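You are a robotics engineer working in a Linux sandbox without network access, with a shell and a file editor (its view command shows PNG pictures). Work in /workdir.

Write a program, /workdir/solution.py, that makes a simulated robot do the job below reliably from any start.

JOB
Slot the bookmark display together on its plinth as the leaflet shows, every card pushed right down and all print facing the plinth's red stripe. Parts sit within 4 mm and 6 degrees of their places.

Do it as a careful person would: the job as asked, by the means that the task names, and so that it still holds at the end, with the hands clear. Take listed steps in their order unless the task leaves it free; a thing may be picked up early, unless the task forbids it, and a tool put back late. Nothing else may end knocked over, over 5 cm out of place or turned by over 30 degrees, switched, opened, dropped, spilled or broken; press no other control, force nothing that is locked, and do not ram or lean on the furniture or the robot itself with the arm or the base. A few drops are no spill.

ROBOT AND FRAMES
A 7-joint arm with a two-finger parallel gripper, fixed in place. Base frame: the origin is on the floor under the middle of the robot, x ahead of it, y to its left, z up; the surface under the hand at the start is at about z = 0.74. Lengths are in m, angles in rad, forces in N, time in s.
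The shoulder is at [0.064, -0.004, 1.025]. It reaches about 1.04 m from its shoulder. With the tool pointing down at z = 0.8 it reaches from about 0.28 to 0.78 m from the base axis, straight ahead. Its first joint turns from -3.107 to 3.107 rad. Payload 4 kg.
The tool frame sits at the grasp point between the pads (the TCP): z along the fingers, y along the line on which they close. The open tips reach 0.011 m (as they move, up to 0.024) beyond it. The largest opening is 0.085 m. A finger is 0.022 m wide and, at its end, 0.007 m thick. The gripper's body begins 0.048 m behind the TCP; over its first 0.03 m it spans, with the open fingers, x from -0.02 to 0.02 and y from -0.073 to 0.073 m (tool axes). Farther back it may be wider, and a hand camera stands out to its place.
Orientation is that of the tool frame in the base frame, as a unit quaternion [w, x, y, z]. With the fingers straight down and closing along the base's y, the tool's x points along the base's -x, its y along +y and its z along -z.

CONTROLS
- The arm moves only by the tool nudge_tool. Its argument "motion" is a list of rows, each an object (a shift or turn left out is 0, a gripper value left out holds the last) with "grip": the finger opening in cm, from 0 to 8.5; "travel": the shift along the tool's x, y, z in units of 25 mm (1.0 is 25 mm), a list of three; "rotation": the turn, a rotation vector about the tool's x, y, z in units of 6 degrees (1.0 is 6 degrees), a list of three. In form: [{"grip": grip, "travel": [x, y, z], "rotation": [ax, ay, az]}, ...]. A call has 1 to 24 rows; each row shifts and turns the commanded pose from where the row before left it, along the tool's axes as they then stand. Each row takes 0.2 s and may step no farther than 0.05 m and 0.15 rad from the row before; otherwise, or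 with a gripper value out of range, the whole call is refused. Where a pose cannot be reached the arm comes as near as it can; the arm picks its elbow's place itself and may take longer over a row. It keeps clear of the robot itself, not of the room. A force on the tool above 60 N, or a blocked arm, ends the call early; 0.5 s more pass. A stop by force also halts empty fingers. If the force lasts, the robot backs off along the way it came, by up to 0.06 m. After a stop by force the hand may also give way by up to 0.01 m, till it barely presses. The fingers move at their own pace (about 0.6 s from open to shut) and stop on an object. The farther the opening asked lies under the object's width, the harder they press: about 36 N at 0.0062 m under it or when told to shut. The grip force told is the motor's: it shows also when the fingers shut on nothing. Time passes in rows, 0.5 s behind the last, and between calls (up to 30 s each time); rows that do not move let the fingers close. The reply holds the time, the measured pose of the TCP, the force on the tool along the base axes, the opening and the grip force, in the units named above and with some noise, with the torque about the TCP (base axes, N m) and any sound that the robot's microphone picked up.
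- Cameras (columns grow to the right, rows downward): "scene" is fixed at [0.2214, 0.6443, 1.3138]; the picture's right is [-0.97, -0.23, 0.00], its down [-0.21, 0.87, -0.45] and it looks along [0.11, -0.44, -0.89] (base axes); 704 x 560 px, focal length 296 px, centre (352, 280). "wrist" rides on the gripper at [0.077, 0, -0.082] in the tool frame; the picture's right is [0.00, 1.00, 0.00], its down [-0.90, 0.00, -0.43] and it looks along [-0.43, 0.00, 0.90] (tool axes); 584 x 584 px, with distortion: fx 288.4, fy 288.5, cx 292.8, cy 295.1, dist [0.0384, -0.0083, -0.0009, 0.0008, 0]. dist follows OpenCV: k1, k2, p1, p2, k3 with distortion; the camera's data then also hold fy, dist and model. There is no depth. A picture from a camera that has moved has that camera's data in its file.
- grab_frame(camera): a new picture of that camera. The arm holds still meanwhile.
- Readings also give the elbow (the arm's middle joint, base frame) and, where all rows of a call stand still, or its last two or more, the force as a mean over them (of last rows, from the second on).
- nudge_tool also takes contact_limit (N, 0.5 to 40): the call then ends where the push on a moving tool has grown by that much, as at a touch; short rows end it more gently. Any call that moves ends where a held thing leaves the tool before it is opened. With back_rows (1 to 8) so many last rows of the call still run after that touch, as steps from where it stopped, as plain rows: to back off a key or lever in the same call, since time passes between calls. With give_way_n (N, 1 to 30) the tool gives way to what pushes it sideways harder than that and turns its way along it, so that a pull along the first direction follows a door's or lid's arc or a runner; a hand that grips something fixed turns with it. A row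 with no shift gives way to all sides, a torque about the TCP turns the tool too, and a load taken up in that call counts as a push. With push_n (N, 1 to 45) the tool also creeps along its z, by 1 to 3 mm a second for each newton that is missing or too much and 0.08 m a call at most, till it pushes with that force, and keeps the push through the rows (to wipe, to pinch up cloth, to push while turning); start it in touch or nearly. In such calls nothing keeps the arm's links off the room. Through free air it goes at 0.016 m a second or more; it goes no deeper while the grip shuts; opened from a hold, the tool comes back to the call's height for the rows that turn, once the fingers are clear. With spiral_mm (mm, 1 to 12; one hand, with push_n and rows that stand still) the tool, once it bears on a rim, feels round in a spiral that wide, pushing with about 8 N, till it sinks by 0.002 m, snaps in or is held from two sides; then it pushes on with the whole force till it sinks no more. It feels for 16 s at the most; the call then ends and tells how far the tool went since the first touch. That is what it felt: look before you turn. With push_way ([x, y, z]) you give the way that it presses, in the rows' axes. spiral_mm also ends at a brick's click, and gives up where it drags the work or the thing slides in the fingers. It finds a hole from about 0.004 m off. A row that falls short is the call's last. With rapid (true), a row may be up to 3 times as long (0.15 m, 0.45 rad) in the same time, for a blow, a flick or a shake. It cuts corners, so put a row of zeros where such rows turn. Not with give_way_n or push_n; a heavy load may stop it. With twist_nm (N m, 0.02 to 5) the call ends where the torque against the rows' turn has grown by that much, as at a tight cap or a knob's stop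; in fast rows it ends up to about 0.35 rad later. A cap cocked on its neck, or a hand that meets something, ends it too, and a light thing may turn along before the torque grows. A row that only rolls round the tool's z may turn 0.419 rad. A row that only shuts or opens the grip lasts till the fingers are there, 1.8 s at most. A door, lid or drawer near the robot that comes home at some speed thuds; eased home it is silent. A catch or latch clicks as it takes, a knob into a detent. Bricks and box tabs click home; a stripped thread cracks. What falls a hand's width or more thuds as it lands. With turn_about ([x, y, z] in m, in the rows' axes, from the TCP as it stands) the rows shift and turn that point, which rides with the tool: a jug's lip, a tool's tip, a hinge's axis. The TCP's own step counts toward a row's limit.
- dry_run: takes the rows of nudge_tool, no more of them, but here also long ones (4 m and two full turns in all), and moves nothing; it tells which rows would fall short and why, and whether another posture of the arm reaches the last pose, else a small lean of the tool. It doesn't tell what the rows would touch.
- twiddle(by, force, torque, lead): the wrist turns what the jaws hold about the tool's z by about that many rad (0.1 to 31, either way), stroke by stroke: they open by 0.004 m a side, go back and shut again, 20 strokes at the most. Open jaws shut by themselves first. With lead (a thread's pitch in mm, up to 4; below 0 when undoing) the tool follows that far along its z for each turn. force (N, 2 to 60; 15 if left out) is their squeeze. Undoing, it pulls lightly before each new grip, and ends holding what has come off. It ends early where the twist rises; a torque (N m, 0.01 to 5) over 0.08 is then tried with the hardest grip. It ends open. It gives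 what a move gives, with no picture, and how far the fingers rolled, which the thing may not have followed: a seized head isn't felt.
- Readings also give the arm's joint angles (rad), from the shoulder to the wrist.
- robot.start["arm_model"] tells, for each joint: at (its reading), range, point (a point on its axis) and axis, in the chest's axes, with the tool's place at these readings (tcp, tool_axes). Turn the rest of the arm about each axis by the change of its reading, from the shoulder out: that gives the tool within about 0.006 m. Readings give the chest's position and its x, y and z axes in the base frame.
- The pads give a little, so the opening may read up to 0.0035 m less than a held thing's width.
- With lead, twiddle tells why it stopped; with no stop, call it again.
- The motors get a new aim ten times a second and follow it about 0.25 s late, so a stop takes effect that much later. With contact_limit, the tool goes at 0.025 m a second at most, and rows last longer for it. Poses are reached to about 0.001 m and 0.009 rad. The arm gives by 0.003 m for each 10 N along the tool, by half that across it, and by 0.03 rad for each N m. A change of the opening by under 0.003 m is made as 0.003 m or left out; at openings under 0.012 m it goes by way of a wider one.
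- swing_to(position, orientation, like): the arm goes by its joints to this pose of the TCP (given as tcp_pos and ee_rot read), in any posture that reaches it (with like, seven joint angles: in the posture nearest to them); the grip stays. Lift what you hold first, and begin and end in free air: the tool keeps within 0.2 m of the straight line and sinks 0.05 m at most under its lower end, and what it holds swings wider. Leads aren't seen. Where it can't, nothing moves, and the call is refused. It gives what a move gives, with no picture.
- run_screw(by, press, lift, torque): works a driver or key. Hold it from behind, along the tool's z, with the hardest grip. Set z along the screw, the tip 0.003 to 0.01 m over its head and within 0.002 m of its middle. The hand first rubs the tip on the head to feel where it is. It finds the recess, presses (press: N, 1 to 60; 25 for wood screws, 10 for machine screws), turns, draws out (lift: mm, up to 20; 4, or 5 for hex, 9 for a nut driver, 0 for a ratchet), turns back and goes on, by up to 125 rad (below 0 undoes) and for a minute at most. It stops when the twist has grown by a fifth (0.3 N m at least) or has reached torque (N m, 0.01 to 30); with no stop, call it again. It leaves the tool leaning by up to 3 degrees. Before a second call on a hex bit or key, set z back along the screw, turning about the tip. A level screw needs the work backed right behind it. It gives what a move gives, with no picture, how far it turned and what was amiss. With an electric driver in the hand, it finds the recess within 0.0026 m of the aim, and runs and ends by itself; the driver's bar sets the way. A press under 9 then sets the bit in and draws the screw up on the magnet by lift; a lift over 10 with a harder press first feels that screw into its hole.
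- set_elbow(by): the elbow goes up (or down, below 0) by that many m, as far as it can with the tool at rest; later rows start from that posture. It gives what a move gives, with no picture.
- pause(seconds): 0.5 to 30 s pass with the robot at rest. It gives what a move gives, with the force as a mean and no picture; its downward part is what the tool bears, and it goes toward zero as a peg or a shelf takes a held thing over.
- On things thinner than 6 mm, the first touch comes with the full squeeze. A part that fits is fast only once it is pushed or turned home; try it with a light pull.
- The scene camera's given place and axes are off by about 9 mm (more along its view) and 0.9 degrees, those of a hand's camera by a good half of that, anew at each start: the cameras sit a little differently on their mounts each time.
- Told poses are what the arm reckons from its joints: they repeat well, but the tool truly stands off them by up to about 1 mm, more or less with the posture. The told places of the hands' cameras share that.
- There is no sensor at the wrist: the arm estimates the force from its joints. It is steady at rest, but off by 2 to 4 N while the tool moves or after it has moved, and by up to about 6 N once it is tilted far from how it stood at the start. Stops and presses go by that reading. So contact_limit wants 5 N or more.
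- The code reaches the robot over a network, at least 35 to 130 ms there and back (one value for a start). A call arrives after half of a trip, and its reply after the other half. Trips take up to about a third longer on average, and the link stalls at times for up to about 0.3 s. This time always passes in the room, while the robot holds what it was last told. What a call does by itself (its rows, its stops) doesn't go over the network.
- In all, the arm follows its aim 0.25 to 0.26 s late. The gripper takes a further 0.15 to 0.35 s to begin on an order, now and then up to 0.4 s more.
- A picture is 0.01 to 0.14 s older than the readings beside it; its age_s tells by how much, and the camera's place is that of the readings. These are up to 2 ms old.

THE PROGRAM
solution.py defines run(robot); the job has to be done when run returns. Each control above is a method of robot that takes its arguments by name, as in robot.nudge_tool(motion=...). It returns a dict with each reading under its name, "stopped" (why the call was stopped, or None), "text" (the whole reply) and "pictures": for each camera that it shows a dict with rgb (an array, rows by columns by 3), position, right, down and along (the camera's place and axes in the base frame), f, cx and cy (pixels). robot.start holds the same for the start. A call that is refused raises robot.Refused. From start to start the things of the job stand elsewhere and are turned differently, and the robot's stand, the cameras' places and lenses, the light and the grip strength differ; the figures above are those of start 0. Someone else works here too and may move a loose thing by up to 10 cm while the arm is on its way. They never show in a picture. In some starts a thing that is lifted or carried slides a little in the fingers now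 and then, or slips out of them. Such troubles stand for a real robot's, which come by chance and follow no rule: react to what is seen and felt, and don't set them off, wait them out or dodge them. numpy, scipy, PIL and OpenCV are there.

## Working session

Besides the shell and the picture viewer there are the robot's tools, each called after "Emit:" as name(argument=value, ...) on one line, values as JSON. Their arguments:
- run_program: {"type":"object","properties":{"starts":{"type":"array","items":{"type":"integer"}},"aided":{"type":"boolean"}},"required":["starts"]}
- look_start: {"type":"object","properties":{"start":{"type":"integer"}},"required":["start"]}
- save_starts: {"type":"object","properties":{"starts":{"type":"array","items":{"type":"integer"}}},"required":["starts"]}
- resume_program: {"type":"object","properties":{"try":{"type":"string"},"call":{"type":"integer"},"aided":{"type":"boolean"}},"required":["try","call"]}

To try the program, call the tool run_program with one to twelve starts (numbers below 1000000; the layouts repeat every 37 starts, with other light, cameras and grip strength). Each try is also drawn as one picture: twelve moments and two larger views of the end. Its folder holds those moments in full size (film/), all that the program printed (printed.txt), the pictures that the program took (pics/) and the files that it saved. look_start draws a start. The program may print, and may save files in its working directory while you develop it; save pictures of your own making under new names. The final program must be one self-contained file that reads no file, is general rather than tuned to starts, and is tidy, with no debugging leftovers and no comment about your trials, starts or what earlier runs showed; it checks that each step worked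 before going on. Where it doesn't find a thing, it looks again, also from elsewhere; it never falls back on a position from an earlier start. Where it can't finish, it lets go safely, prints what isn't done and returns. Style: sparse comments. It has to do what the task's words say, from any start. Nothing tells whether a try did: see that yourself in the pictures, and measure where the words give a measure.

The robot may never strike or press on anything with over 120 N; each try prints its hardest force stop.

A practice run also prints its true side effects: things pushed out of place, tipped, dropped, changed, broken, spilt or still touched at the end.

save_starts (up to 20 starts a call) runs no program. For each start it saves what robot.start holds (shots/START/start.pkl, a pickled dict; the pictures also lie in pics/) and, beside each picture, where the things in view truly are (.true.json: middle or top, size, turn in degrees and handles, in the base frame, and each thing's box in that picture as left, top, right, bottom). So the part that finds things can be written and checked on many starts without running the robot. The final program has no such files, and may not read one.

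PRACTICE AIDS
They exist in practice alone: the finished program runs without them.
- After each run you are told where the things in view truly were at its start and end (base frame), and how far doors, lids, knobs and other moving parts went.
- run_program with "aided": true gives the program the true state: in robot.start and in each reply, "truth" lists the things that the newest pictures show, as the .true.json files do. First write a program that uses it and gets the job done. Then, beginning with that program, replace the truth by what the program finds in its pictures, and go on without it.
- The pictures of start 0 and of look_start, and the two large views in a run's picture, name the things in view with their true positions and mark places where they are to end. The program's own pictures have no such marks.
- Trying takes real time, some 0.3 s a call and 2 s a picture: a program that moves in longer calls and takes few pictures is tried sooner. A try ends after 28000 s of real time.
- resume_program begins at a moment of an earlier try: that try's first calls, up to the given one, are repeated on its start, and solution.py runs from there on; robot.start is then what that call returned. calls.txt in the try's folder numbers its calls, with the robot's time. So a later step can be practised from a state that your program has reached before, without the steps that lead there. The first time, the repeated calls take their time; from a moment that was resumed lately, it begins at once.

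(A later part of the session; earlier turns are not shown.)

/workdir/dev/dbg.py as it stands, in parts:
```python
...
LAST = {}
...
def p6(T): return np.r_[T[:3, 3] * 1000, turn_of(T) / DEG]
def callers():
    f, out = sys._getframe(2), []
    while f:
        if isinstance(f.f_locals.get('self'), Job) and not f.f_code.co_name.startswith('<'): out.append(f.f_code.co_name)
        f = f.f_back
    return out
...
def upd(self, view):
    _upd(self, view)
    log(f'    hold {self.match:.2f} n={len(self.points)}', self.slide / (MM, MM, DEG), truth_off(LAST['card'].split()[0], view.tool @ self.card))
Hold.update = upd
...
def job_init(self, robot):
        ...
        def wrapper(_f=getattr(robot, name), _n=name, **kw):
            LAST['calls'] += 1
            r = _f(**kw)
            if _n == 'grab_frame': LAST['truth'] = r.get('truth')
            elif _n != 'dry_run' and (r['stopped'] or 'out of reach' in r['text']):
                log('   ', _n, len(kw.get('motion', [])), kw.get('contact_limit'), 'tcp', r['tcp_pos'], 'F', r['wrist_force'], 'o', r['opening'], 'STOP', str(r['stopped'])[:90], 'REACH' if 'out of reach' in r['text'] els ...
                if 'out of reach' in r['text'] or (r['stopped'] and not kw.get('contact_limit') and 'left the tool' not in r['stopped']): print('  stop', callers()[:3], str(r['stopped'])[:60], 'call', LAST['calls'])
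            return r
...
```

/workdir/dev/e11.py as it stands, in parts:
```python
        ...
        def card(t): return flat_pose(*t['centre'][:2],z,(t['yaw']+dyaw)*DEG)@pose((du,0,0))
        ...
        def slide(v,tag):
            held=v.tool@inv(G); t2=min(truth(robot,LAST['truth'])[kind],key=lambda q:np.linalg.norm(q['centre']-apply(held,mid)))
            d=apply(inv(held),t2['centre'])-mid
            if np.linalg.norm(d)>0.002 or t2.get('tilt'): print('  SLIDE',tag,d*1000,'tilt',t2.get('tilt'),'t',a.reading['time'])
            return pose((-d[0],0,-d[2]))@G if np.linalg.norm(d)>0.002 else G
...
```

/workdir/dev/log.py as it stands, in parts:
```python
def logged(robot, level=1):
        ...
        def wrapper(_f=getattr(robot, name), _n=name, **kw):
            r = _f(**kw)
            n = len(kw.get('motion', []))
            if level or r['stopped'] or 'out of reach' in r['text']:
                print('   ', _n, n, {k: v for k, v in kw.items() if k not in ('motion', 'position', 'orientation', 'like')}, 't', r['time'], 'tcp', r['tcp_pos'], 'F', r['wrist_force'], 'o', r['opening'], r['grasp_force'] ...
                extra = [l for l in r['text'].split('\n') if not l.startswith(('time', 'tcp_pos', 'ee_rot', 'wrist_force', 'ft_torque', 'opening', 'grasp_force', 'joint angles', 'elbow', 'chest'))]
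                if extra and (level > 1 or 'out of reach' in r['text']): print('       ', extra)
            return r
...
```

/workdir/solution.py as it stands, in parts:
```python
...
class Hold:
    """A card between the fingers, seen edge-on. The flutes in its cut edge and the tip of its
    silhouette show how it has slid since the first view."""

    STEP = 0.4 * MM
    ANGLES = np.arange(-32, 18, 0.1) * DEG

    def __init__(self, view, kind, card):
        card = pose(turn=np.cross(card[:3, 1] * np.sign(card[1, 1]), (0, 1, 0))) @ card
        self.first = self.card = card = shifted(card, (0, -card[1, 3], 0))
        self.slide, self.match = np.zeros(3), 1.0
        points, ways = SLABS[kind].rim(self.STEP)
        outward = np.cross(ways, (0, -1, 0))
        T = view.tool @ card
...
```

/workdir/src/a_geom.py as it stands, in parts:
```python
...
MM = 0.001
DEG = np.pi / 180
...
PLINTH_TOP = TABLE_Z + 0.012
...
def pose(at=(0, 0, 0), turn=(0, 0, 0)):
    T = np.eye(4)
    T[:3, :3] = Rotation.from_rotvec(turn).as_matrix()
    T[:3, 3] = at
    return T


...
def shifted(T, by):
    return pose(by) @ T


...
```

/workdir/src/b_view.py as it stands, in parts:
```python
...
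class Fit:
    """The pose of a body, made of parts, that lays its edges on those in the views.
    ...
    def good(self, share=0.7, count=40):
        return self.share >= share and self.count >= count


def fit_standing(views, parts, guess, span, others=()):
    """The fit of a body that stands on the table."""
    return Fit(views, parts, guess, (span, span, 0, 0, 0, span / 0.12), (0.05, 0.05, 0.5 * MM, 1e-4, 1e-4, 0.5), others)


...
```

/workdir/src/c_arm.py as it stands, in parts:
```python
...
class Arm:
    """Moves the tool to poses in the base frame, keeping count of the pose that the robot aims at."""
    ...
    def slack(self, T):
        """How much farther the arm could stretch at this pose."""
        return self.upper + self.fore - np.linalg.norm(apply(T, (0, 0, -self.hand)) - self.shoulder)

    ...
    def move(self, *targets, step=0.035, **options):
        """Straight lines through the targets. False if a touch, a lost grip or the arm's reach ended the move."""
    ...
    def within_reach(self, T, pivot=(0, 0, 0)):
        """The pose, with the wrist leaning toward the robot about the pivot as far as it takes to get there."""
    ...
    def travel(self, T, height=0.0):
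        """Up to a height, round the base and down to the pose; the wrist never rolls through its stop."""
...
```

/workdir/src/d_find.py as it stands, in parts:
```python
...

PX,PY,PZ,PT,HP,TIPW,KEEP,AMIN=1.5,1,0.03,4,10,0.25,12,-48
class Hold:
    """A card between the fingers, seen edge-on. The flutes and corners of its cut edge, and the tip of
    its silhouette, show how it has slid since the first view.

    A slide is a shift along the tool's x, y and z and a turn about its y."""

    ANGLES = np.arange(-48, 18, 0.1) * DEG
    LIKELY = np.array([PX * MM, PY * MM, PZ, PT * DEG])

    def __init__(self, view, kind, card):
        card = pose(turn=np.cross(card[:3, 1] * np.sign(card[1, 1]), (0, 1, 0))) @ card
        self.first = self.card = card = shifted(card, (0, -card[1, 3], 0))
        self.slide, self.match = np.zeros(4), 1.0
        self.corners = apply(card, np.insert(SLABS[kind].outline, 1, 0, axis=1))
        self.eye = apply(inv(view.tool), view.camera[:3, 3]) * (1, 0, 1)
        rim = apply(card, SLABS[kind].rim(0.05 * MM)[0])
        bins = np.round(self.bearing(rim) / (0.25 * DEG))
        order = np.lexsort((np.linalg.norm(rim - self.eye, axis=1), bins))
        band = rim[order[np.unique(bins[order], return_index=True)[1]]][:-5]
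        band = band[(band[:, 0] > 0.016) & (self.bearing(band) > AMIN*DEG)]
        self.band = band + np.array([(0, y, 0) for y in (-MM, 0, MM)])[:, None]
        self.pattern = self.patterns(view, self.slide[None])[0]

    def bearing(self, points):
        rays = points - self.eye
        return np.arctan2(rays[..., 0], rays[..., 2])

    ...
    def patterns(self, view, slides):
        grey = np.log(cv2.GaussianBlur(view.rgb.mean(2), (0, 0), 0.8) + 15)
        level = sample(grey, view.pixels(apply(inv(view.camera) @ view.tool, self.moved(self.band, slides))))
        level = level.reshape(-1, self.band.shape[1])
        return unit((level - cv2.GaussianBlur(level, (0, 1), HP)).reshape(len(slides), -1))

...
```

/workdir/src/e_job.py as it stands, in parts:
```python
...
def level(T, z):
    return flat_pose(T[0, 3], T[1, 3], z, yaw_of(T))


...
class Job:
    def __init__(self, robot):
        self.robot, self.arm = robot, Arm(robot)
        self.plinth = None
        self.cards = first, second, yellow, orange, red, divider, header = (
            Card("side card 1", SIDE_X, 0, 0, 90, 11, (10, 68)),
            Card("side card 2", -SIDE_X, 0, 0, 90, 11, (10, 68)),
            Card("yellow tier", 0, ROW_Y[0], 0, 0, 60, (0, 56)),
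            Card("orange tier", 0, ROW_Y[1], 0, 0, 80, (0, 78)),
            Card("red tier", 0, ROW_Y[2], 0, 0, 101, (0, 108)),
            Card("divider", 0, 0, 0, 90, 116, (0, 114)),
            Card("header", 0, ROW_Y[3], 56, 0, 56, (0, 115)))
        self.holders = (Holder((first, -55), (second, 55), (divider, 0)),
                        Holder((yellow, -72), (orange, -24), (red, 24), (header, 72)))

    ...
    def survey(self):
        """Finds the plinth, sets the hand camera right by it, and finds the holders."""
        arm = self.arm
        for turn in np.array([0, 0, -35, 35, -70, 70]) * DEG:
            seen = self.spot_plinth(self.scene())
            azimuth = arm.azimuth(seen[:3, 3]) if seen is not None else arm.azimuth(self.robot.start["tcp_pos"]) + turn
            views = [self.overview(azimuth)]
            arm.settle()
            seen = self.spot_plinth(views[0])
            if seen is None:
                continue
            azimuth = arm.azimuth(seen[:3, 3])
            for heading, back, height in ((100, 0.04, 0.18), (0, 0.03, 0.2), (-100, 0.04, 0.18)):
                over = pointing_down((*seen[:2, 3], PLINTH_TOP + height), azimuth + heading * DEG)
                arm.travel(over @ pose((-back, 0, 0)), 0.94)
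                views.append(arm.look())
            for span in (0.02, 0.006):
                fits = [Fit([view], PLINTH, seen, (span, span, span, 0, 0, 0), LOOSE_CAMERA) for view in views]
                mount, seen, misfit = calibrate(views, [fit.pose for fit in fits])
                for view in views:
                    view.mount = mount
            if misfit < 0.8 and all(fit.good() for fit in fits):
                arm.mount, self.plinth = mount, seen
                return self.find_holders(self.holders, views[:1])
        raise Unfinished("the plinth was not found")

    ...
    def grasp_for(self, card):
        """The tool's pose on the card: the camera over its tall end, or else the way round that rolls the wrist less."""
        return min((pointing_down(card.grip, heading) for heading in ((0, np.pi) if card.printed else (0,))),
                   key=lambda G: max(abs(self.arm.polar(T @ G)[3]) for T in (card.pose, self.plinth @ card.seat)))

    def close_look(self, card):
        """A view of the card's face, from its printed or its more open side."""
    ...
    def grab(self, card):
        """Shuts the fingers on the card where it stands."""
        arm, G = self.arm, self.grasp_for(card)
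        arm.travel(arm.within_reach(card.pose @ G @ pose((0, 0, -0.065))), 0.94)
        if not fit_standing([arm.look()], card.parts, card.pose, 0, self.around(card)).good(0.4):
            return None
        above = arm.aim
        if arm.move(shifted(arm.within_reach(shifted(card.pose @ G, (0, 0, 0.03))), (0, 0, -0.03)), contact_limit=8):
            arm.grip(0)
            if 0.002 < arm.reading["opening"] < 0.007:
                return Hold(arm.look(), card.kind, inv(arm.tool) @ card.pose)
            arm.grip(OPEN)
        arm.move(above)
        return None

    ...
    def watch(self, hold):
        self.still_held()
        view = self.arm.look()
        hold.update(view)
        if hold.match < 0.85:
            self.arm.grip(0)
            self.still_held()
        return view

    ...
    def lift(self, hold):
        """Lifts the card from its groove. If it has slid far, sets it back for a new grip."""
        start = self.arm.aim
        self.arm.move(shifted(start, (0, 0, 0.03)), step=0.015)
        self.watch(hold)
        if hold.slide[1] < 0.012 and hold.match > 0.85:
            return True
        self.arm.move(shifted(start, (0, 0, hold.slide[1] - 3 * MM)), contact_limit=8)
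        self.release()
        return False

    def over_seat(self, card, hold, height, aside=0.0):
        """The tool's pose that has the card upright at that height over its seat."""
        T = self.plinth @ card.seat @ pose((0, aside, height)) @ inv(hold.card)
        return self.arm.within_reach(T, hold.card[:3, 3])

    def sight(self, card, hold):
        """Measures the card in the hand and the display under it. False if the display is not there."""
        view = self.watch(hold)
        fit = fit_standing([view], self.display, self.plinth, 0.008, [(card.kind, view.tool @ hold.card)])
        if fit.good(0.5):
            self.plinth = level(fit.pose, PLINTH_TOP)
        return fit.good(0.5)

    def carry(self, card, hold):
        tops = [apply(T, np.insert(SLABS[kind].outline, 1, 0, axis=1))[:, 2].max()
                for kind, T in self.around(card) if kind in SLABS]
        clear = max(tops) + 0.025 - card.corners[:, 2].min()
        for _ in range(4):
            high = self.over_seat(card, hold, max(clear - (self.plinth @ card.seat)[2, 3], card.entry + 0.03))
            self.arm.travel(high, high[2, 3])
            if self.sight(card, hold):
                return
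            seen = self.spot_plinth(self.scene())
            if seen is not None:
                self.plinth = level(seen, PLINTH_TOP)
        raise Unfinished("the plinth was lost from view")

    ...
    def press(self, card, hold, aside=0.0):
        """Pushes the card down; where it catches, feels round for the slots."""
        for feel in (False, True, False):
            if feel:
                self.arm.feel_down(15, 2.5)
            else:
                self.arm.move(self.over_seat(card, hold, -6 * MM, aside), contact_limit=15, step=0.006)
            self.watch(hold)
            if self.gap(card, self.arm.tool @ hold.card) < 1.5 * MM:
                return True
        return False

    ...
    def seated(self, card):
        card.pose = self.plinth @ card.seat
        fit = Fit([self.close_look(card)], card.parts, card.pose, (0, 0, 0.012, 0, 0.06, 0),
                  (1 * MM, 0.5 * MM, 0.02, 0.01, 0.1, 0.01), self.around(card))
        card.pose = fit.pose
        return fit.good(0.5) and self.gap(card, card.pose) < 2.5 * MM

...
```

View /workdir/v/m.png

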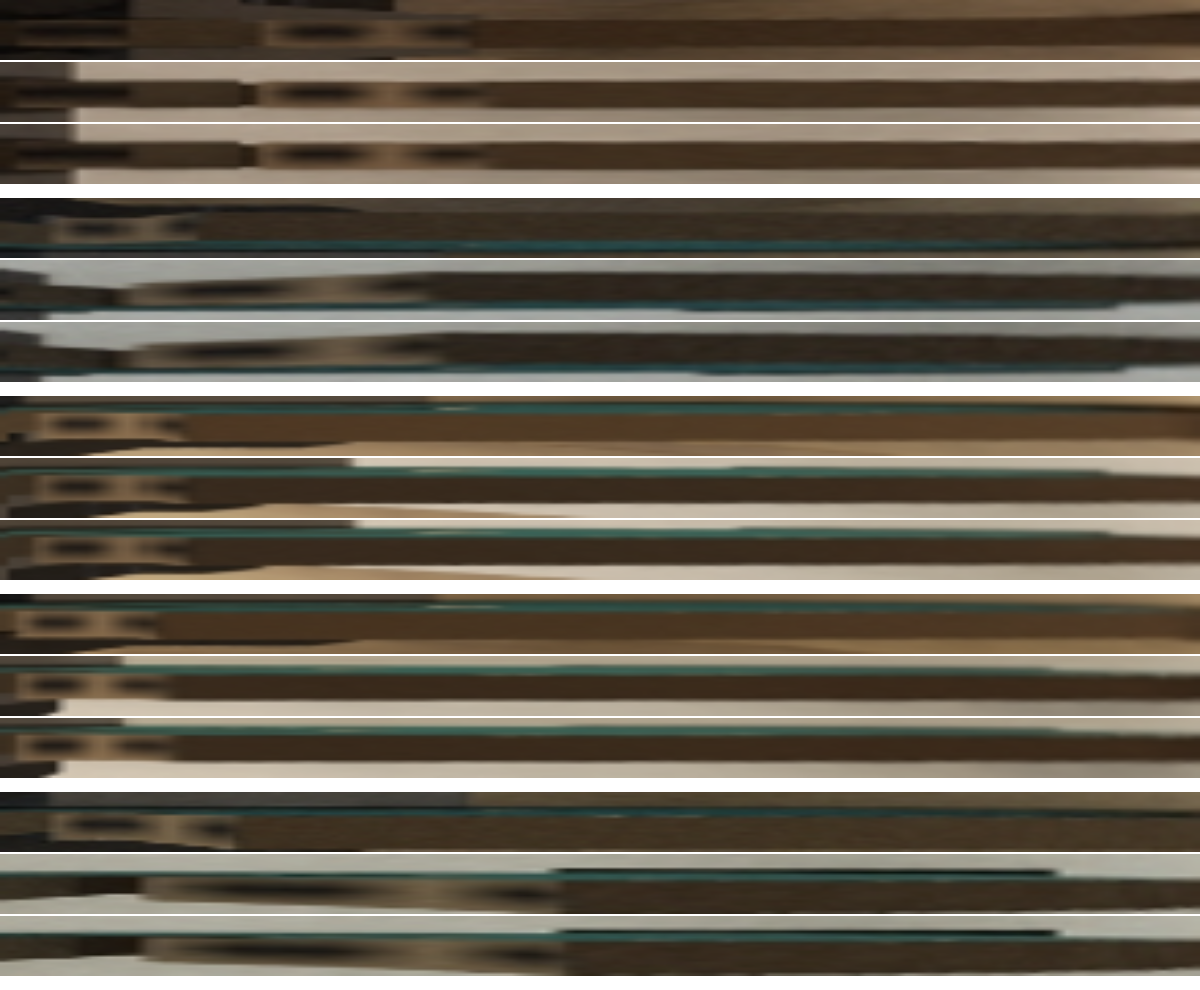

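```bash
cd /workdir && python - <<'E'
def rep(a,b):
    global s
    assert a in s,a
    s=s.replace(a,b)
s=open('src/d_find.py').read()
rep('PX,PY,PZ,PT,HP,TIPW,KEEP,AMIN=1.5,1,0.03,4,10,0.25,12,-48\n','')
rep('[PX * MM, PY * MM, PZ, PT * DEG]','[1.2 * MM, MM, 0.03, 4 * DEG]')
rep('band[(band[:, 0] > 0.016) & (self.bearing(band) > AMIN*DEG)]','band[(band[:, 0] > 0.016) & (self.bearing(band) > -52 * DEG)]')
rep('(0, 1), HP)','(0, 1), 10)'); rep('TIPW','0.25'); rep(':KEEP]',':12]')
rep('np.arange(-48, 18, 0.1)','np.arange(-32, 18, 0.1)')
open('src/d_find.py','w').write(s)
s=open('src/e_job.py').read()
rep('(10, 68)','(8, 71)'); rep('116, (0, 114)','116, (9, 114)')
rep('''        arm, G = self.arm, self.grasp_for(card)
        arm.travel(arm.within_reach(card.pose @ G @ pose((0, 0, -0.065))), 0.94)
''','''        arm = self.arm
        leans = sorted(np.ndindex(17, 31), key=lambda lean: np.hypot(4 * (lean[0] - 8), lean[1] - 15))
        for across, along in leans:
            grasp = card.pose @ self.grasp_for(card) @ pose(turn=((across - 8) * DEG, (along - 15) * DEG, 0))
            if arm.slack(shifted(grasp, (0, 0, 0.03))) > 5 * MM:
                break
        arm.travel(arm.within_reach(shifted(grasp, 0.065 * card.pose[:3, 2])), 0.94)
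''')
rep('''        if arm.move(shifted(arm.within_reach(shifted(card.pose @ G, (0, 0, 0.03))), (0, 0, -0.03)), contact_limit=8):''',
'''        if arm.move(grasp, contact_limit=8):''')
rep('''        if hold.match < 0.85:''','''        if hold.match < 0.8:''')
rep('''        if hold.slide[1] < 0.012 and hold.match > 0.85:
            return True
        self.arm.move(shifted(start, (0, 0, hold.slide[1] - 3 * MM)), contact_limit=8)
''','''        if hold.slide[2] < 0.014:
            return True
        self.arm.move(start, contact_limit=6)
''')
rep('''card.entry + 0.03))
''','''card.entry + 0.03), 0.02)
''')
rep('''self.over_seat(card, hold, -6 * MM, aside)''','''self.over_seat(card, hold, -0.009, aside)''')
rep('''< 1.5 * MM:''','''< 3.5 * MM:''')
rep('''        card.pose = self.plinth @ card.seat
        fit = Fit([self.close_look(card)], card.parts, card.pose, (0, 0, 0.012, 0, 0.06, 0),
''','''        card.pose = self.plinth @ card.seat
        view = self.close_look(card)
        self.follow_display(view, [(card.kind, card.pose)])
        fit = Fit([view], card.parts, self.plinth @ card.seat, (0, 0, 0.012, 0, 0.06, 0),
''')
rep('''        view = self.watch(hold)
        fit = fit_standing([view], self.display, self.plinth, 0.008, [(card.kind, view.tool @ hold.card)])
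        if fit.good(0.5):
            self.plinth = level(fit.pose, PLINTH_TOP)
        return fit.good(0.5)
''','''        view = self.watch(hold)
        return self.follow_display(view, [(card.kind, view.tool @ hold.card)])

    def follow_display(self, view, in_front):
        fit = fit_standing([view], self.display, self.plinth, 0.008, in_front)
        if fit.good(0.5):
            self.plinth = level(fit.pose, PLINTH_TOP)
        return fit.good(0.5)
''')
open('src/e_job.py','w').write(s)
s=open('dev/dbg.py').read()
rep("self.slide / (MM, MM, DEG)","self.slide / (MM, MM, MM, DEG)"); rep("n={len(self.points)}","")
rep("""'REACH' if 'out of reach' in r['text'] else '')""","""[l for l in r['text'].split('\\n') if 'reach' in l or 'joint angles' in l] if 'out of reach' in r['text'] else '')""")
rep("""'left the tool' not in r['stopped'])""","""'left the tool' not in r['stopped'] and not kw.get('push_n'))""")
rep("""def callers():""","""_feel = Arm.feel_down
def feel(self, *a): print('  feel', LAST['card']); return _feel(self, *a)
Arm.feel_down = feel
def callers():""")
rep("""not f.f_code.co_name.startswith('<')""","""not f.f_code.co_name.startswith('<') and f.f_code.co_name != 'g'""")
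open('dev/dbg.py','w').write(s)
E
./mk
```

```text
(no output)
```

Emit:
run_program(starts=[0,27,34,19], aided=true)

```text
start 0: the program ran to its end; ended at 270 s after 137 calls; force stops 0; side effects: none; picture: runs/023_start0/film.png
truly, at the start (base frame, m): display plinth middle [0.407, 0.468, 0.746], turned 134.0 degrees; yellow tier card middle [0.576, 0.238, 0.781], turned -26.0 degrees; orange tier card middle [0.597, 0.282, 0.793], turned -26.0 degrees; red tier card middle [0.618, 0.325, 0.804], turned -26.0 degrees; header card middle [0.639, 0.368, 0.818], turned -26.0 degrees; side card middle [0.334, 0.633, 0.809], turned -13.0 degrees; side card middle [0.226, 0.658, 0.809], turned -13.0 degrees; divider card middle [0.278, 0.635, 0.813], turned -13.0 degrees; grooved card holder middle [0.608, 0.303, 0.753], turned -26.0 degrees; grooved card holder middle [0.28, 0.645, 0.753], turned 77.0 degrees; bookmark display leaflet middle [0.572, 0.691, 0.873], turned -41.0 degrees
truly, at the end (base frame, m): display plinth middle [0.405, 0.468, 0.746], turned 134.0 degrees; yellow tier card middle [0.557, 0.203, 0.756], turned -26.0 degrees; orange tier card middle [0.597, 0.282, 0.793], turned -26.0 degrees; red tier card middle [0.618, 0.324, 0.804], turned -26.0 degrees; header card middle [0.639, 0.368, 0.818], turned -26.0 degrees; side card middle [0.362, 0.513, 0.804], turned 135.0 degrees; side card middle [0.448, 0.424, 0.804], turned 135.0 degrees; divider card middle [0.279, 0.635, 0.813], turned -12.0 degrees
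DROP side card 2 ['watch', 'sight', 'carry'] t 110.9 [0.2291, 0.666, 0.9715] call 55
  feel side card 2
DROP yellow tier ['watch', 'sight', 'carry'] t 175.7 [0.5757, 0.2384, 0.9585] call 94
Not done: the yellow tier was not found
t 269.9 calls 137

start 27: the program ran to its end; ended at 309 s after 183 calls; force stops 0; side effects: none; picture: runs/023_start27/film.png
truly, at the start (base frame, m): display plinth middle [0.488, 0.399, 0.746], turned -34.0 degrees; yellow tier card middle [0.597, 0.24, 0.781], turned -61.0 degrees; orange tier card middle [0.639, 0.264, 0.793], turned -61.0 degrees; red tier card middle [0.681, 0.287, 0.804], turned -61.0 degrees; header card middle [0.723, 0.31, 0.818], turned -61.0 degrees; side card middle [0.333, 0.564, 0.809], turned -18.0 degrees; side card middle [0.228, 0.597, 0.809], turned -18.0 degrees; divider card middle [0.277, 0.571, 0.813], turned -18.0 degrees; grooved card holder middle [0.28, 0.58, 0.753], turned 72.0 degrees
truly, at the end (base frame, m): display plinth middle [0.489, 0.399, 0.746], turned -35.0 degrees; yellow tier card middle [0.462, 0.359, 0.787], turned -35.0 degrees; orange tier card middle [0.484, 0.391, 0.799], turned -35.0 degrees; red tier card middle [0.506, 0.423, 0.81], turned -35.0 degrees; header card middle [0.516, 0.44, 0.88], turned -35.0 degrees; side card middle [0.54, 0.363, 0.804], turned -34.0 degrees; side card middle [0.438, 0.434, 0.804], turned -35.0 degrees; divider card middle [0.483, 0.391, 0.819], turned -35.0 degrees; grooved card holder middle [0.664, 0.278, 0.753], turned -61.0 degrees; grooved card holder middle [0.28, 0.58, 0.753], turned 72.0 degrees; bookmark display leaflet middle [0.698, 0.61, 0.873], turned -51.0 degrees
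  stop ['close_look', 'locate', 'place'] None call 20
DROP red tier ['watch', 'lift', 'place'] t 206.6 [0.6788, 0.2869, 0.8856] call 116
t 309.0 calls 183

start 34: the program ran to its end; ended at 392 s after 214 calls; force stops 0; side effects: none; picture: runs/023_start34/film.png
truly, at the start (base frame, m): display plinth middle [0.279, 0.36, 0.746], turned 144.0 degrees; yellow tier card middle [0.45, 0.262, 0.781], turned -49.0 degrees; orange tier card middle [0.486, 0.294, 0.793], turned -49.0 degrees; red tier card middle [0.522, 0.325, 0.804], turned -49.0 degrees; header card middle [0.558, 0.357, 0.818], turned -49.0 degrees; side card middle [0.158, 0.524, 0.809], turned -50.0 degrees; side card middle [0.088, 0.608, 0.809], turned -50.0 degrees; divider card middle [0.115, 0.56, 0.813], turned -50.0 degrees; grooved card holder middle [0.123, 0.566, 0.753], turned 40.0 degrees
truly, at the end (base frame, m): display plinth middle [0.282, 0.358, 0.746], turned 145.0 degrees; yellow tier card middle [0.308, 0.397, 0.787], turned 145.0 degrees; orange tier card middle [0.286, 0.365, 0.799], turned 145.0 degrees; red tier card middle [0.265, 0.334, 0.81], turned 145.0 degrees; header card middle [0.253, 0.317, 0.88], turned 145.0 degrees; side card middle [0.23, 0.394, 0.804], turned 145.0 degrees; side card middle [0.332, 0.323, 0.804], turned 145.0 degrees; divider card middle [0.286, 0.366, 0.819], turned 145.0 degrees; grooved card holder middle [0.504, 0.31, 0.753], turned -49.0 degrees; bookmark display leaflet middle [0.4, 0.66, 0.873], turned -28.0 degrees; grooved card holder middle [0.126, 0.564, 0.753], turned 41.0 degrees
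  stop ['close_look', 'locate', 'place'] None call 20
  stop ['close_look', 'seated', 'place'] None call 40
  stop ['close_look', 'locate', 'place'] None call 43
  no lift orange tier call 105
  no lift divider call 166
  feel divider
t 391.4 calls 214

start 19: the program ran to its end; ended at 330 s after 182 calls; force stops 0; side effects: none; picture: runs/023_start19/film.png
truly, at the start (base frame, m): display plinth middle [0.293, 0.464, 0.746], turned -131.0 degrees; yellow tier card middle [0.469, 0.339, 0.781], turned -35.0 degrees; orange tier card middle [0.497, 0.378, 0.793], turned -35.0 degrees; red tier card middle [0.524, 0.418, 0.804], turned -35.0 degrees; header card middle [0.551, 0.457, 0.818], turned -35.0 degrees; side card middle [0.273, 0.655, 0.809], turned -51.0 degrees; side card middle [0.204, 0.741, 0.809], turned -51.0 degrees; divider card middle [0.23, 0.692, 0.813], turned -51.0 degrees
truly, at the end (base frame, m): display plinth middle [0.294, 0.464, 0.746], turned -131.0 degrees; yellow tier card middle [0.258, 0.496, 0.787], turned -131.0 degrees; orange tier card middle [0.287, 0.47, 0.799], turned -131.0 degrees; red tier card middle [0.316, 0.445, 0.81], turned -131.0 degrees; header card middle [0.331, 0.432, 0.88], turned -131.0 degrees; side card middle [0.253, 0.418, 0.804], turned -131.0 degrees; side card middle [0.334, 0.511, 0.804], turned -131.0 degrees; divider card middle [0.286, 0.47, 0.819], turned -131.0 degrees; grooved card holder middle [0.238, 0.698, 0.753], turned 38.0 degrees; grooved card holder middle [0.51, 0.398, 0.753], turned -35.0 degrees; bookmark display leaflet middle [0.486, 0.793, 0.873], turned -33.0 degrees
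t 329.7 calls 182
```

```bash
cd /workdir && ls && ls runs | tail -20 && wc -l src/*.py dev/*.py && cat mk && cat src/a_geom.py src/b_view.py
```

```text
dev
mk
mont.py
pics
runs
shots
solution.py
src
start0
tab.py
truth.pkl
v
018_start2
018_start4
018_start5
018_start6
018_start7
018_start8
018_start9
019_start0
019_start27
020_start0
020_start27
021_start0
022_start0
022_start19
022_start27
022_start34
023_start0
023_start19
023_start27
023_start34
  193 src/a_geom.py
  201 src/b_view.py
  155 src/c_arm.py
  135 src/d_find.py
  321 src/e_job.py
   49 dev/base.py
   56 dev/cal0.py
   26 dev/chk_outline.py
   97 dev/dbg.py
   13 dev/e1.py
   61 dev/e10.py
   88 dev/e11.py
   17 dev/e2.py
   36 dev/e3.py
   24 dev/e4.py
   19 dev/e5.py
   35 dev/e6.py
    8 dev/e7.py
   33 dev/e8.py
   53 dev/e9.py
    9 dev/k1.py
   13 dev/log.py
   45 dev/off.py
   22 dev/vis0.py
 1709 total
#!/bin/bash
cd /workdir; cat src/*.py dev/dbg.py "$@" > solution.py
"""Slots the bookmark display together: two sides, three tiers, the divider and the header."""
import cv2
import numpy as np
from scipy.ndimage import gaussian_filter1d
from scipy.optimize import least_squares
from scipy.spatial.transform import Rotation

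MM = 0.001
DEG = np.pi / 180
TABLE_Z = 0.74
PLINTH_TOP = TABLE_Z + 0.012
GROOVE_FLOOR = TABLE_Z + 0.006


def pose(at=(0, 0, 0), turn=(0, 0, 0)):
    T = np.eye(4)
    T[:3, :3] = Rotation.from_rotvec(turn).as_matrix()
    T[:3, 3] = at
    return T


def flat_pose(x, y, z, yaw):
    return pose((x, y, z), (0, 0, yaw))


def inv(T):
    out = np.eye(4)
    out[:3, :3] = T[:3, :3].T
    out[:3, 3] = -T[:3, :3].T @ T[:3, 3]
    return out


def apply(T, points):
    return np.asarray(points) @ T[:3, :3].T + T[:3, 3]


def turn_of(T):
    return Rotation.from_matrix(T[:3, :3]).as_rotvec()


def yaw_of(T):
    return np.arctan2(T[1, 0], T[0, 0])


def shifted(T, by):
    return pose(by) @ T


def unit(v):
    return v / np.maximum(np.linalg.norm(v, axis=-1, keepdims=True), 1e-12)


def wrap(angle):
    return (angle + np.pi) % (2 * np.pi) - np.pi


class Slab:
    """An outline in the x-z plane (mm, anticlockwise), thick along y."""

    CELL = 0.25 * MM

    def __init__(self, outline, thickness=4.0):
        self.outline = np.array(outline, float) * MM
        self.half = thickness * MM / 2
        self.low = self.outline.min(0) - 2 * MM
        self.high = self.outline.max(0) + 2 * MM
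        size = np.ceil((self.high - self.low) / self.CELL).astype(int) + 1
        filled = np.zeros(size[::-1], np.uint8)
        cv2.fillPoly(filled, [np.round((self.outline - self.low) / self.CELL).astype(np.int32)], 1)
        self.depth = self.CELL * (cv2.distanceTransform(filled, cv2.DIST_L2, 3)
                                  - cv2.distanceTransform(1 - filled, cv2.DIST_L2, 3))

    def depth_at(self, xz):
        """How far inside the outline the points lie."""
        cell = np.round((np.clip(xz, self.low, self.high) - self.low) / self.CELL).astype(int)
        return self.depth[cell[..., 1], cell[..., 0]]

    def rim(self, step, inset=0.0):
        """Points along the outline, with their directions."""
        points, ways = [], []
        for a, b in zip(self.outline, np.roll(self.outline, -1, 0)):
            length = np.linalg.norm(b - a) - 2 * inset
            count = int(round(length / step))
            way = unit(b - a)
            for i in range(count):
                x, z = a + way * (inset + (i + 0.5) * length / count)
                points.append((x, 0, z))
                ways.append((way[0], 0, way[1]))
        return np.array(points), np.array(ways)

    def blocks(self, points, eye):
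        """Whether the slab stands between each point and the eye (all in its own frame)."""
        rays = eye - points
        rays[np.abs(rays) < 1e-9] = 1e-9
        skin = 0.3 * MM
        a = (np.array([self.low[0], skin - self.half, self.low[1]]) - points) / rays
        b = (np.array([self.high[0], self.half - skin, self.high[1]]) - points) / rays
        enter = np.maximum(np.minimum(a, b).max(1), 0)
        leave = np.minimum(np.maximum(a, b).min(1), 1)
        crossing = np.flatnonzero(enter < leave)
        t = enter[crossing, None] + (leave - enter)[crossing, None] * np.linspace(0, 1, 32)
        along = points[crossing, None] + t[..., None] * rays[crossing, None]
        blocked = np.zeros(len(points), bool)
        blocked[crossing] = (self.depth_at(along[..., ::2]) > 2 * skin).any(1)
        return blocked


SLOT, FLARE, FLARE_DEPTH = 2.2, 5.2, 4.0
SIDE_X = 62.0
ROW_Y = (-48.0, -9.0, 29.0, 49.0)
TABS = ((-52.0, -32.0), (16.0, 50.0))
TAB_DEPTH = 11.0


def slot_from_below(x, depth):
    return [(x - FLARE, 0), (x - SLOT, FLARE_DEPTH), (x - SLOT, depth),
            (x + SLOT, depth), (x + SLOT, FLARE_DEPTH), (x + FLARE, 0)]


def slot_from_above(x, lip, floor):
    return [(x + FLARE, lip), (x + SLOT, lip - FLARE_DEPTH), (x + SLOT, floor),
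            (x - SLOT, floor), (x - SLOT, lip - FLARE_DEPTH), (x - FLARE, lip)]


def side_outline():
    def top(x):
        return 81.0 + x * 35.0 / 64
    outline = [(-64, 0)]
    for a, b in TABS:
        outline += [(a, 0), (a, 3 - TAB_DEPTH), (a + 3, -TAB_DEPTH), (b - 3, -TAB_DEPTH), (b, 3 - TAB_DEPTH), (b, 0)]
    outline += [(64, 0), (64, top(64))]
    for x, floor in zip(ROW_Y[::-1], (82, 50, 40, 27)):
        outline += [(x + FLARE, top(x + FLARE))] + slot_from_above(x, top(x - FLARE), floor)
    return outline + [(-64, top(-64))]


def cross_outline(slot_depth, top):
    return [(-78, 0)] + slot_from_below(-SIDE_X, slot_depth) + slot_from_below(SIDE_X, slot_depth) + [(78, 0)] + top


def tier_outline(height, slot_depth, floor):
    return cross_outline(slot_depth, [(78, height)] + slot_from_above(0, height, floor) + [(-78, height)])


def divider_outline():
    slots = [point for x, depth in zip(ROW_Y, (38.5, 55, 71)) for point in slot_from_below(x, depth)]
    return [(-63, 0)] + slots + [(43, 0), (43, 135), (20, 135), (-63, 81)]


OUTLINES = dict(side=side_outline(), divider=divider_outline(), yellow=tier_outline(69, 26, 38.5),
                orange=tier_outline(93, 39, 55), red=tier_outline(115, 49, 71),
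                header=cross_outline(26, [(78, 129), (51, 145), (-51, 145), (-78, 129)]))
SLABS = {kind: Slab(outline) for kind, outline in OUTLINES.items()}


class Edges:
    """Points on a body's edges; each has a direction and the normals of the two faces that meet there.

    An edge of a white area also has the way toward its darker side."""

    def __init__(self, points, ways, first, second, darker=None):
        self.points, self.ways = np.array(points, float), np.array(ways, float)
        self.first, self.second = (np.broadcast_to(normal, self.points.shape) for normal in (first, second))
        self.darker = None if darker is None else np.array(darker, float)


def slab_edges(slab):
    points, ways = slab.rim(2.5 * MM, 0.6 * MM)
    outward = np.cross(ways, (0, -1, 0))
    parts = [(points + (0, sign * slab.half, 0), ways, outward, np.tile((0, sign, 0), (len(points), 1)))
             for sign in (-1, 1)]
    corners = np.insert(slab.outline, 1, 0, axis=1)
    after = np.cross(unit(np.roll(corners, -1, 0) - corners), (0, -1, 0))
    for y in (-0.6 * MM, 0, 0.6 * MM):
        parts.append((corners + (0, y, 0), np.tile((0, 1, 0), (len(corners), 1)), np.roll(after, 1, 0), after))
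    return Edges(*(np.concatenate(column) for column in zip(*parts)))


def plinth_edges():
    marks = [(-85, 85, -72, 72, 1, 5), (-80, 80, -69.6, -64, -1, 2)]
    marks += [(x - SLOT, x + SLOT, a - 0.2, b + 0.2, -1, 1.5) for x in (-SIDE_X, SIDE_X) for a, b in TABS]
    points, ways, darker = [], [], []
    for x0, x1, y0, y1, sign, inset in marks:
        at, way = Slab([(x0, y0), (x1, y0), (x1, y1), (x0, y1)]).rim(2.5 * MM, inset * MM)
        points.append(at[:, [0, 2, 1]])
        ways.append(way[:, [0, 2, 1]])
        darker.append(sign * np.cross(ways[-1], (0, 0, 1)))
    return Edges(np.concatenate(points), np.concatenate(ways), (0, 0, 1), (0, 0, 1), np.concatenate(darker))


EDGES = {kind: slab_edges(slab) for kind, slab in SLABS.items()}
EDGES["plinth"] = plinth_edges()
SLABS["rails"] = Slab([(-70, 0), (70, 0), (70, 20), (-70, 20)], 24.6)


class View:
    """A picture and its camera. `mount` is how the true camera sits against the told one."""

    def __init__(self, picture, tool_in_camera=None, opening=0.0):
        self.rgb = np.asarray(picture["rgb"], np.float32)
        self.focal = np.array([picture["f"], picture.get("fy", picture["f"])])
        self.centre = np.array([picture["cx"], picture["cy"]])
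        self.dist = picture.get("dist", (0, 0, 0, 0, 0))
        self.told = pose(picture["position"])
        left, _, right = np.linalg.svd(np.column_stack([picture[key] for key in ("right", "down", "along")]))
        self.told[:3, :3] = left @ right
        self.tool = None if tool_in_camera is None else self.told @ tool_in_camera
        self.opening = opening
        self.mount = np.eye(4)

    @property
    def camera(self):
        return self.told @ self.mount

    def pixels(self, local):
        xy = local[..., :2] / np.maximum(local[..., 2:], 1e-3)
        x, y = np.clip(xy[..., 0], -1.8, 1.8), np.clip(xy[..., 1], -1.8, 1.8)
        k1, k2, p1, p2, k3 = self.dist
        r2 = x * x + y * y
        gain = 1 + r2 * (k1 + r2 * (k2 + r2 * k3))
        bent = np.stack([x * gain + 2 * p1 * x * y + p2 * (r2 + 2 * x * x),
                         y * gain + p1 * (r2 + 2 * y * y) + 2 * p2 * x * y], -1)
        return bent * self.focal + self.centre

    def project(self, points):
        return self.pixels(apply(inv(self.camera), points))

    def in_frame(self, uv, margin=4):
        size = np.array(self.rgb.shape[1::-1])
        return ((uv > margin) & (uv < size - 1 - margin)).all(-1)

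    def behind_hand(self, points):
        """Whether the fingers or their links may hide the points."""
        if self.tool is None:
            return np.zeros(points.shape[:-1], bool)
        eye = apply(inv(self.tool), self.camera[:3, 3])
        rays = apply(inv(self.tool), points) - eye
        hidden = np.zeros(points.shape[:-1], bool)
        gap = self.opening / 2
        for x in (0.013, 0.0, -0.013):
            t = (x - eye[0]) / np.minimum(rays[..., 0], -1e-6)
            y, z = np.abs(eye[1] + t * rays[..., 1]), eye[2] + t * rays[..., 2]
            width = gap + np.interp(z, (-0.045, -0.012, -0.008, 0.023), (0.07, 0.035, 0.018, 0.018))
            hidden |= (t < 1) & (z < 0.024) & (y < width)
        return hidden

    def sees(self, points, solids=()):
        """Which points are in plain view; solids are (kind, pose) pairs."""
        seen = self.in_frame(self.project(points)) & ~self.behind_hand(points)
        for kind, T in solids:
            if kind in SLABS:
                back = inv(T)
                seen[seen] = ~SLABS[kind].blocks(apply(back, points[seen]), apply(back, self.camera[:3, 3]))
        return seen


def sample(image, uv, how=cv2.INTER_LINEAR):
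    grid = np.asarray(uv, np.float32).reshape(len(uv), -1, 2)
    return cv2.remap(image, grid, None, how).reshape(uv.shape[:-1] + image.shape[2:])


class Trace:
    """The edges of one body that a view shows, with the picture's contrast across each.

    `place(values)` gives the body's pose in the camera's frame for the values under fit."""

    STEP = 0.25

    def __init__(self, view, edges, place, values, solids, reach):
        self.view, self.place, self.values = view, place, values
        T = place(values)
        to_eye = unit(inv(T)[:3, 3] - edges.points)
        facing = np.maximum((to_eye * edges.first).sum(1), (to_eye * edges.second).sum(1)) > 0.03
        keep = facing & view.sees(apply(view.camera @ T, edges.points), solids)
        self.points = edges.points[keep]
        self.uv = view.pixels(apply(T, self.points))
        along = unit(view.pixels(apply(T, self.points + 1e-4 * edges.ways[keep])) - self.uv)
        self.across = along[:, ::-1] * (1, -1)
        self.offsets = np.arange(-reach - 2, reach + 2.01, self.STEP)
        self.contrast = np.zeros((len(self.points), len(self.offsets)))
        if not keep.any():
            return
        if edges.darker is not None:
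            darker = view.pixels(apply(T, self.points + 1e-4 * edges.darker[keep])) - self.uv
            self.across *= np.sign((self.across * darker).sum(1))[:, None]
        line = self.uv[:, None] + self.offsets[:, None] * self.across[:, None]
        profile = sum(sample(view.rgb, line + k * along[:, None], cv2.INTER_CUBIC) for k in (-1, 0, 1)) / 3
        slope = gaussian_filter1d(profile, 0.7 / self.STEP, axis=1, order=1) / self.STEP
        level = gaussian_filter1d(profile.mean(2), 1.5 / self.STEP, axis=1) + 25
        if edges.darker is None:
            self.contrast = np.linalg.norm(slope, axis=2) / np.sqrt(3) / level
        else:
            self.contrast = np.maximum(-slope[..., 2], 0) / level / 2

    def shift(self, values):
        """How far across its edge each point moves when the values change."""
        return ((self.view.pixels(apply(self.place(values), self.points)) - self.uv) * self.across).sum(1)

    def slopes(self):
        return np.column_stack([self.shift(self.values + 1e-6 * step) * 1e6 for step in np.eye(len(self.values))])

    def peaks(self, reach):
        """The offset of the clearest edge near each point, and whether there is one."""
        c = self.contrast
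        top = (c[:, 1:-1] >= c[:, :-2]) & (c[:, 1:-1] > c[:, 2:]) & (np.abs(self.offsets[1:-1]) <= reach)
        merit = np.where(top, np.minimum(c[:, 1:-1], 0.12) * (1 - 0.5 * np.abs(self.offsets[1:-1]) / reach), 0)
        row, i = np.arange(len(c)), merit.argmax(1) + 1
        before, at, after = c[row, i - 1], c[row, i], c[row, i + 1]
        fine = 0.5 * (before - after) / np.minimum(before - 2 * at + after, -1e-9)
        return self.offsets[i] + self.STEP * np.clip(fine, -1, 1), top[row, i - 1] & (at > 0.025)


def scan(traces, spans):
    """The change of the values, on a grid, that lays the most edges on the pictures' contrast."""
    count = {1: 41, 2: 25, 3: 17}.get(np.count_nonzero(spans), 9)
    axes = [np.linspace(-span, span, count if span else 1) for span in spans]
    grid = np.stack(np.meshgrid(*axes, indexing="ij"), -1).reshape(-1, len(axes))
    total = np.zeros(len(grid))
    for trace in traces:
        merit = gaussian_filter1d(trace.contrast / (trace.contrast + 0.06), 2, axis=1)
        merit[:, [0, -1]] = 0.15
        for row, slope in zip(merit, trace.slopes()):
            total += row[np.clip((grid @ slope - trace.offsets[0]) / trace.STEP + 0.5, 0, len(row) - 1).astype(int)]
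    return grid[total.argmax()]


def put(T, parts):
    """Parts, as (kind, pose) pairs, taken from the frame T to the frame that T stands in."""
    return [(kind, T @ local) for kind, local in parts]


class Fit:
    """The pose of a body, made of parts, that lays its edges on those in the views.

    `spans` is how far to scan from the guess and `spread` how far from it the body is likely to be,
    each along and about the body's axes. `share` of the `count` edge points in view were found."""

    def __init__(self, views, parts, guess, spans, spread, others=()):
        def placer(view, local):
            start = inv(view.camera) @ guess
            return lambda values: start @ pose(values[:3], values[3:]) @ local

        def traces_at(values, reach):
            solids = put(guess @ pose(values[:3], values[3:]), parts) + list(others)
            return [Trace(view, EDGES[kind], placer(view, local), values, solids, reach)
                    for view in views for kind, local in parts if kind in EDGES]

        values = np.zeros(6)
        if np.any(spans):
            scale = max(view.focal[0] / np.linalg.norm(view.camera[:3, 3] - guess[:3, 3]) for view in views)
            values = scan(traces_at(values, scale * (1.5 * max(spans[:3]) + 0.1 * max(spans[3:]))), spans)
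        for reach in (3, 2, 1.5):
            traces = traces_at(values, reach)
            offsets, found = (np.concatenate(column) for column in zip(*(trace.peaks(reach) for trace in traces)))
            slopes = np.concatenate([trace.slopes() for trace in traces])
            change = np.zeros(6)
            for _ in range(6):
                weighted = slopes.T * found / (1 + ((offsets - slopes @ change) / (0.3 * reach)) ** 2)
                change = np.linalg.solve(weighted @ slopes + np.diag(np.power(spread, -2.0)),
                                         weighted @ offsets - values / np.square(spread))
            values = values + change
        self.values, self.pose = values, guess @ pose(values[:3], values[3:])
        self.count = len(found)
        self.share = np.sum(found & (np.abs(offsets - slopes @ change) < 0.9)) / max(self.count, 1)

    def good(self, share=0.7, count=40):
        return self.share >= share and self.count >= count


def fit_standing(views, parts, guess, span, others=()):
    """The fit of a body that stands on the table."""
    return Fit(views, parts, guess, (span, span, 0, 0, 0, span / 0.12), (0.05, 0.05, 0.5 * MM, 1e-4, 1e-4, 0.5), others)


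def calibrate(views, seen_at):
    """The hand camera's seat on its mount and the plinth's pose, from where each view seems to show the plinth.

    Also gives the misfit in pixels, which is large if the plinth was moved in between."""
    points = EDGES["plinth"].points[::6]
    shown = [points[view.sees(apply(T, points))] for view, T in zip(views, seen_at)]
    pixels = [view.project(apply(T, at)) for view, T, at in zip(views, seen_at, shown)]
    start = flat_pose(*seen_at[-1][:2, 3], PLINTH_TOP, yaw_of(seen_at[-1]))

    def poses(v):
        return pose(v[:3], v[3:6]), start @ flat_pose(v[6], v[7], 0, v[8])

    def misses(v):
        mount, plinth = poses(v)
        return np.concatenate([(view.pixels(apply(inv(view.told @ mount) @ plinth, at)) - uv).ravel()
                               for view, at, uv in zip(views, shown, pixels)])

    spread = np.repeat((4 * MM, 0.4 * DEG, 1.0), 3)
    best = least_squares(lambda v: np.r_[misses(v) / 2, v / spread], np.zeros(9), x_scale=0.01).x
    return *poses(best), np.sqrt(np.mean(misses(best) ** 2))
```

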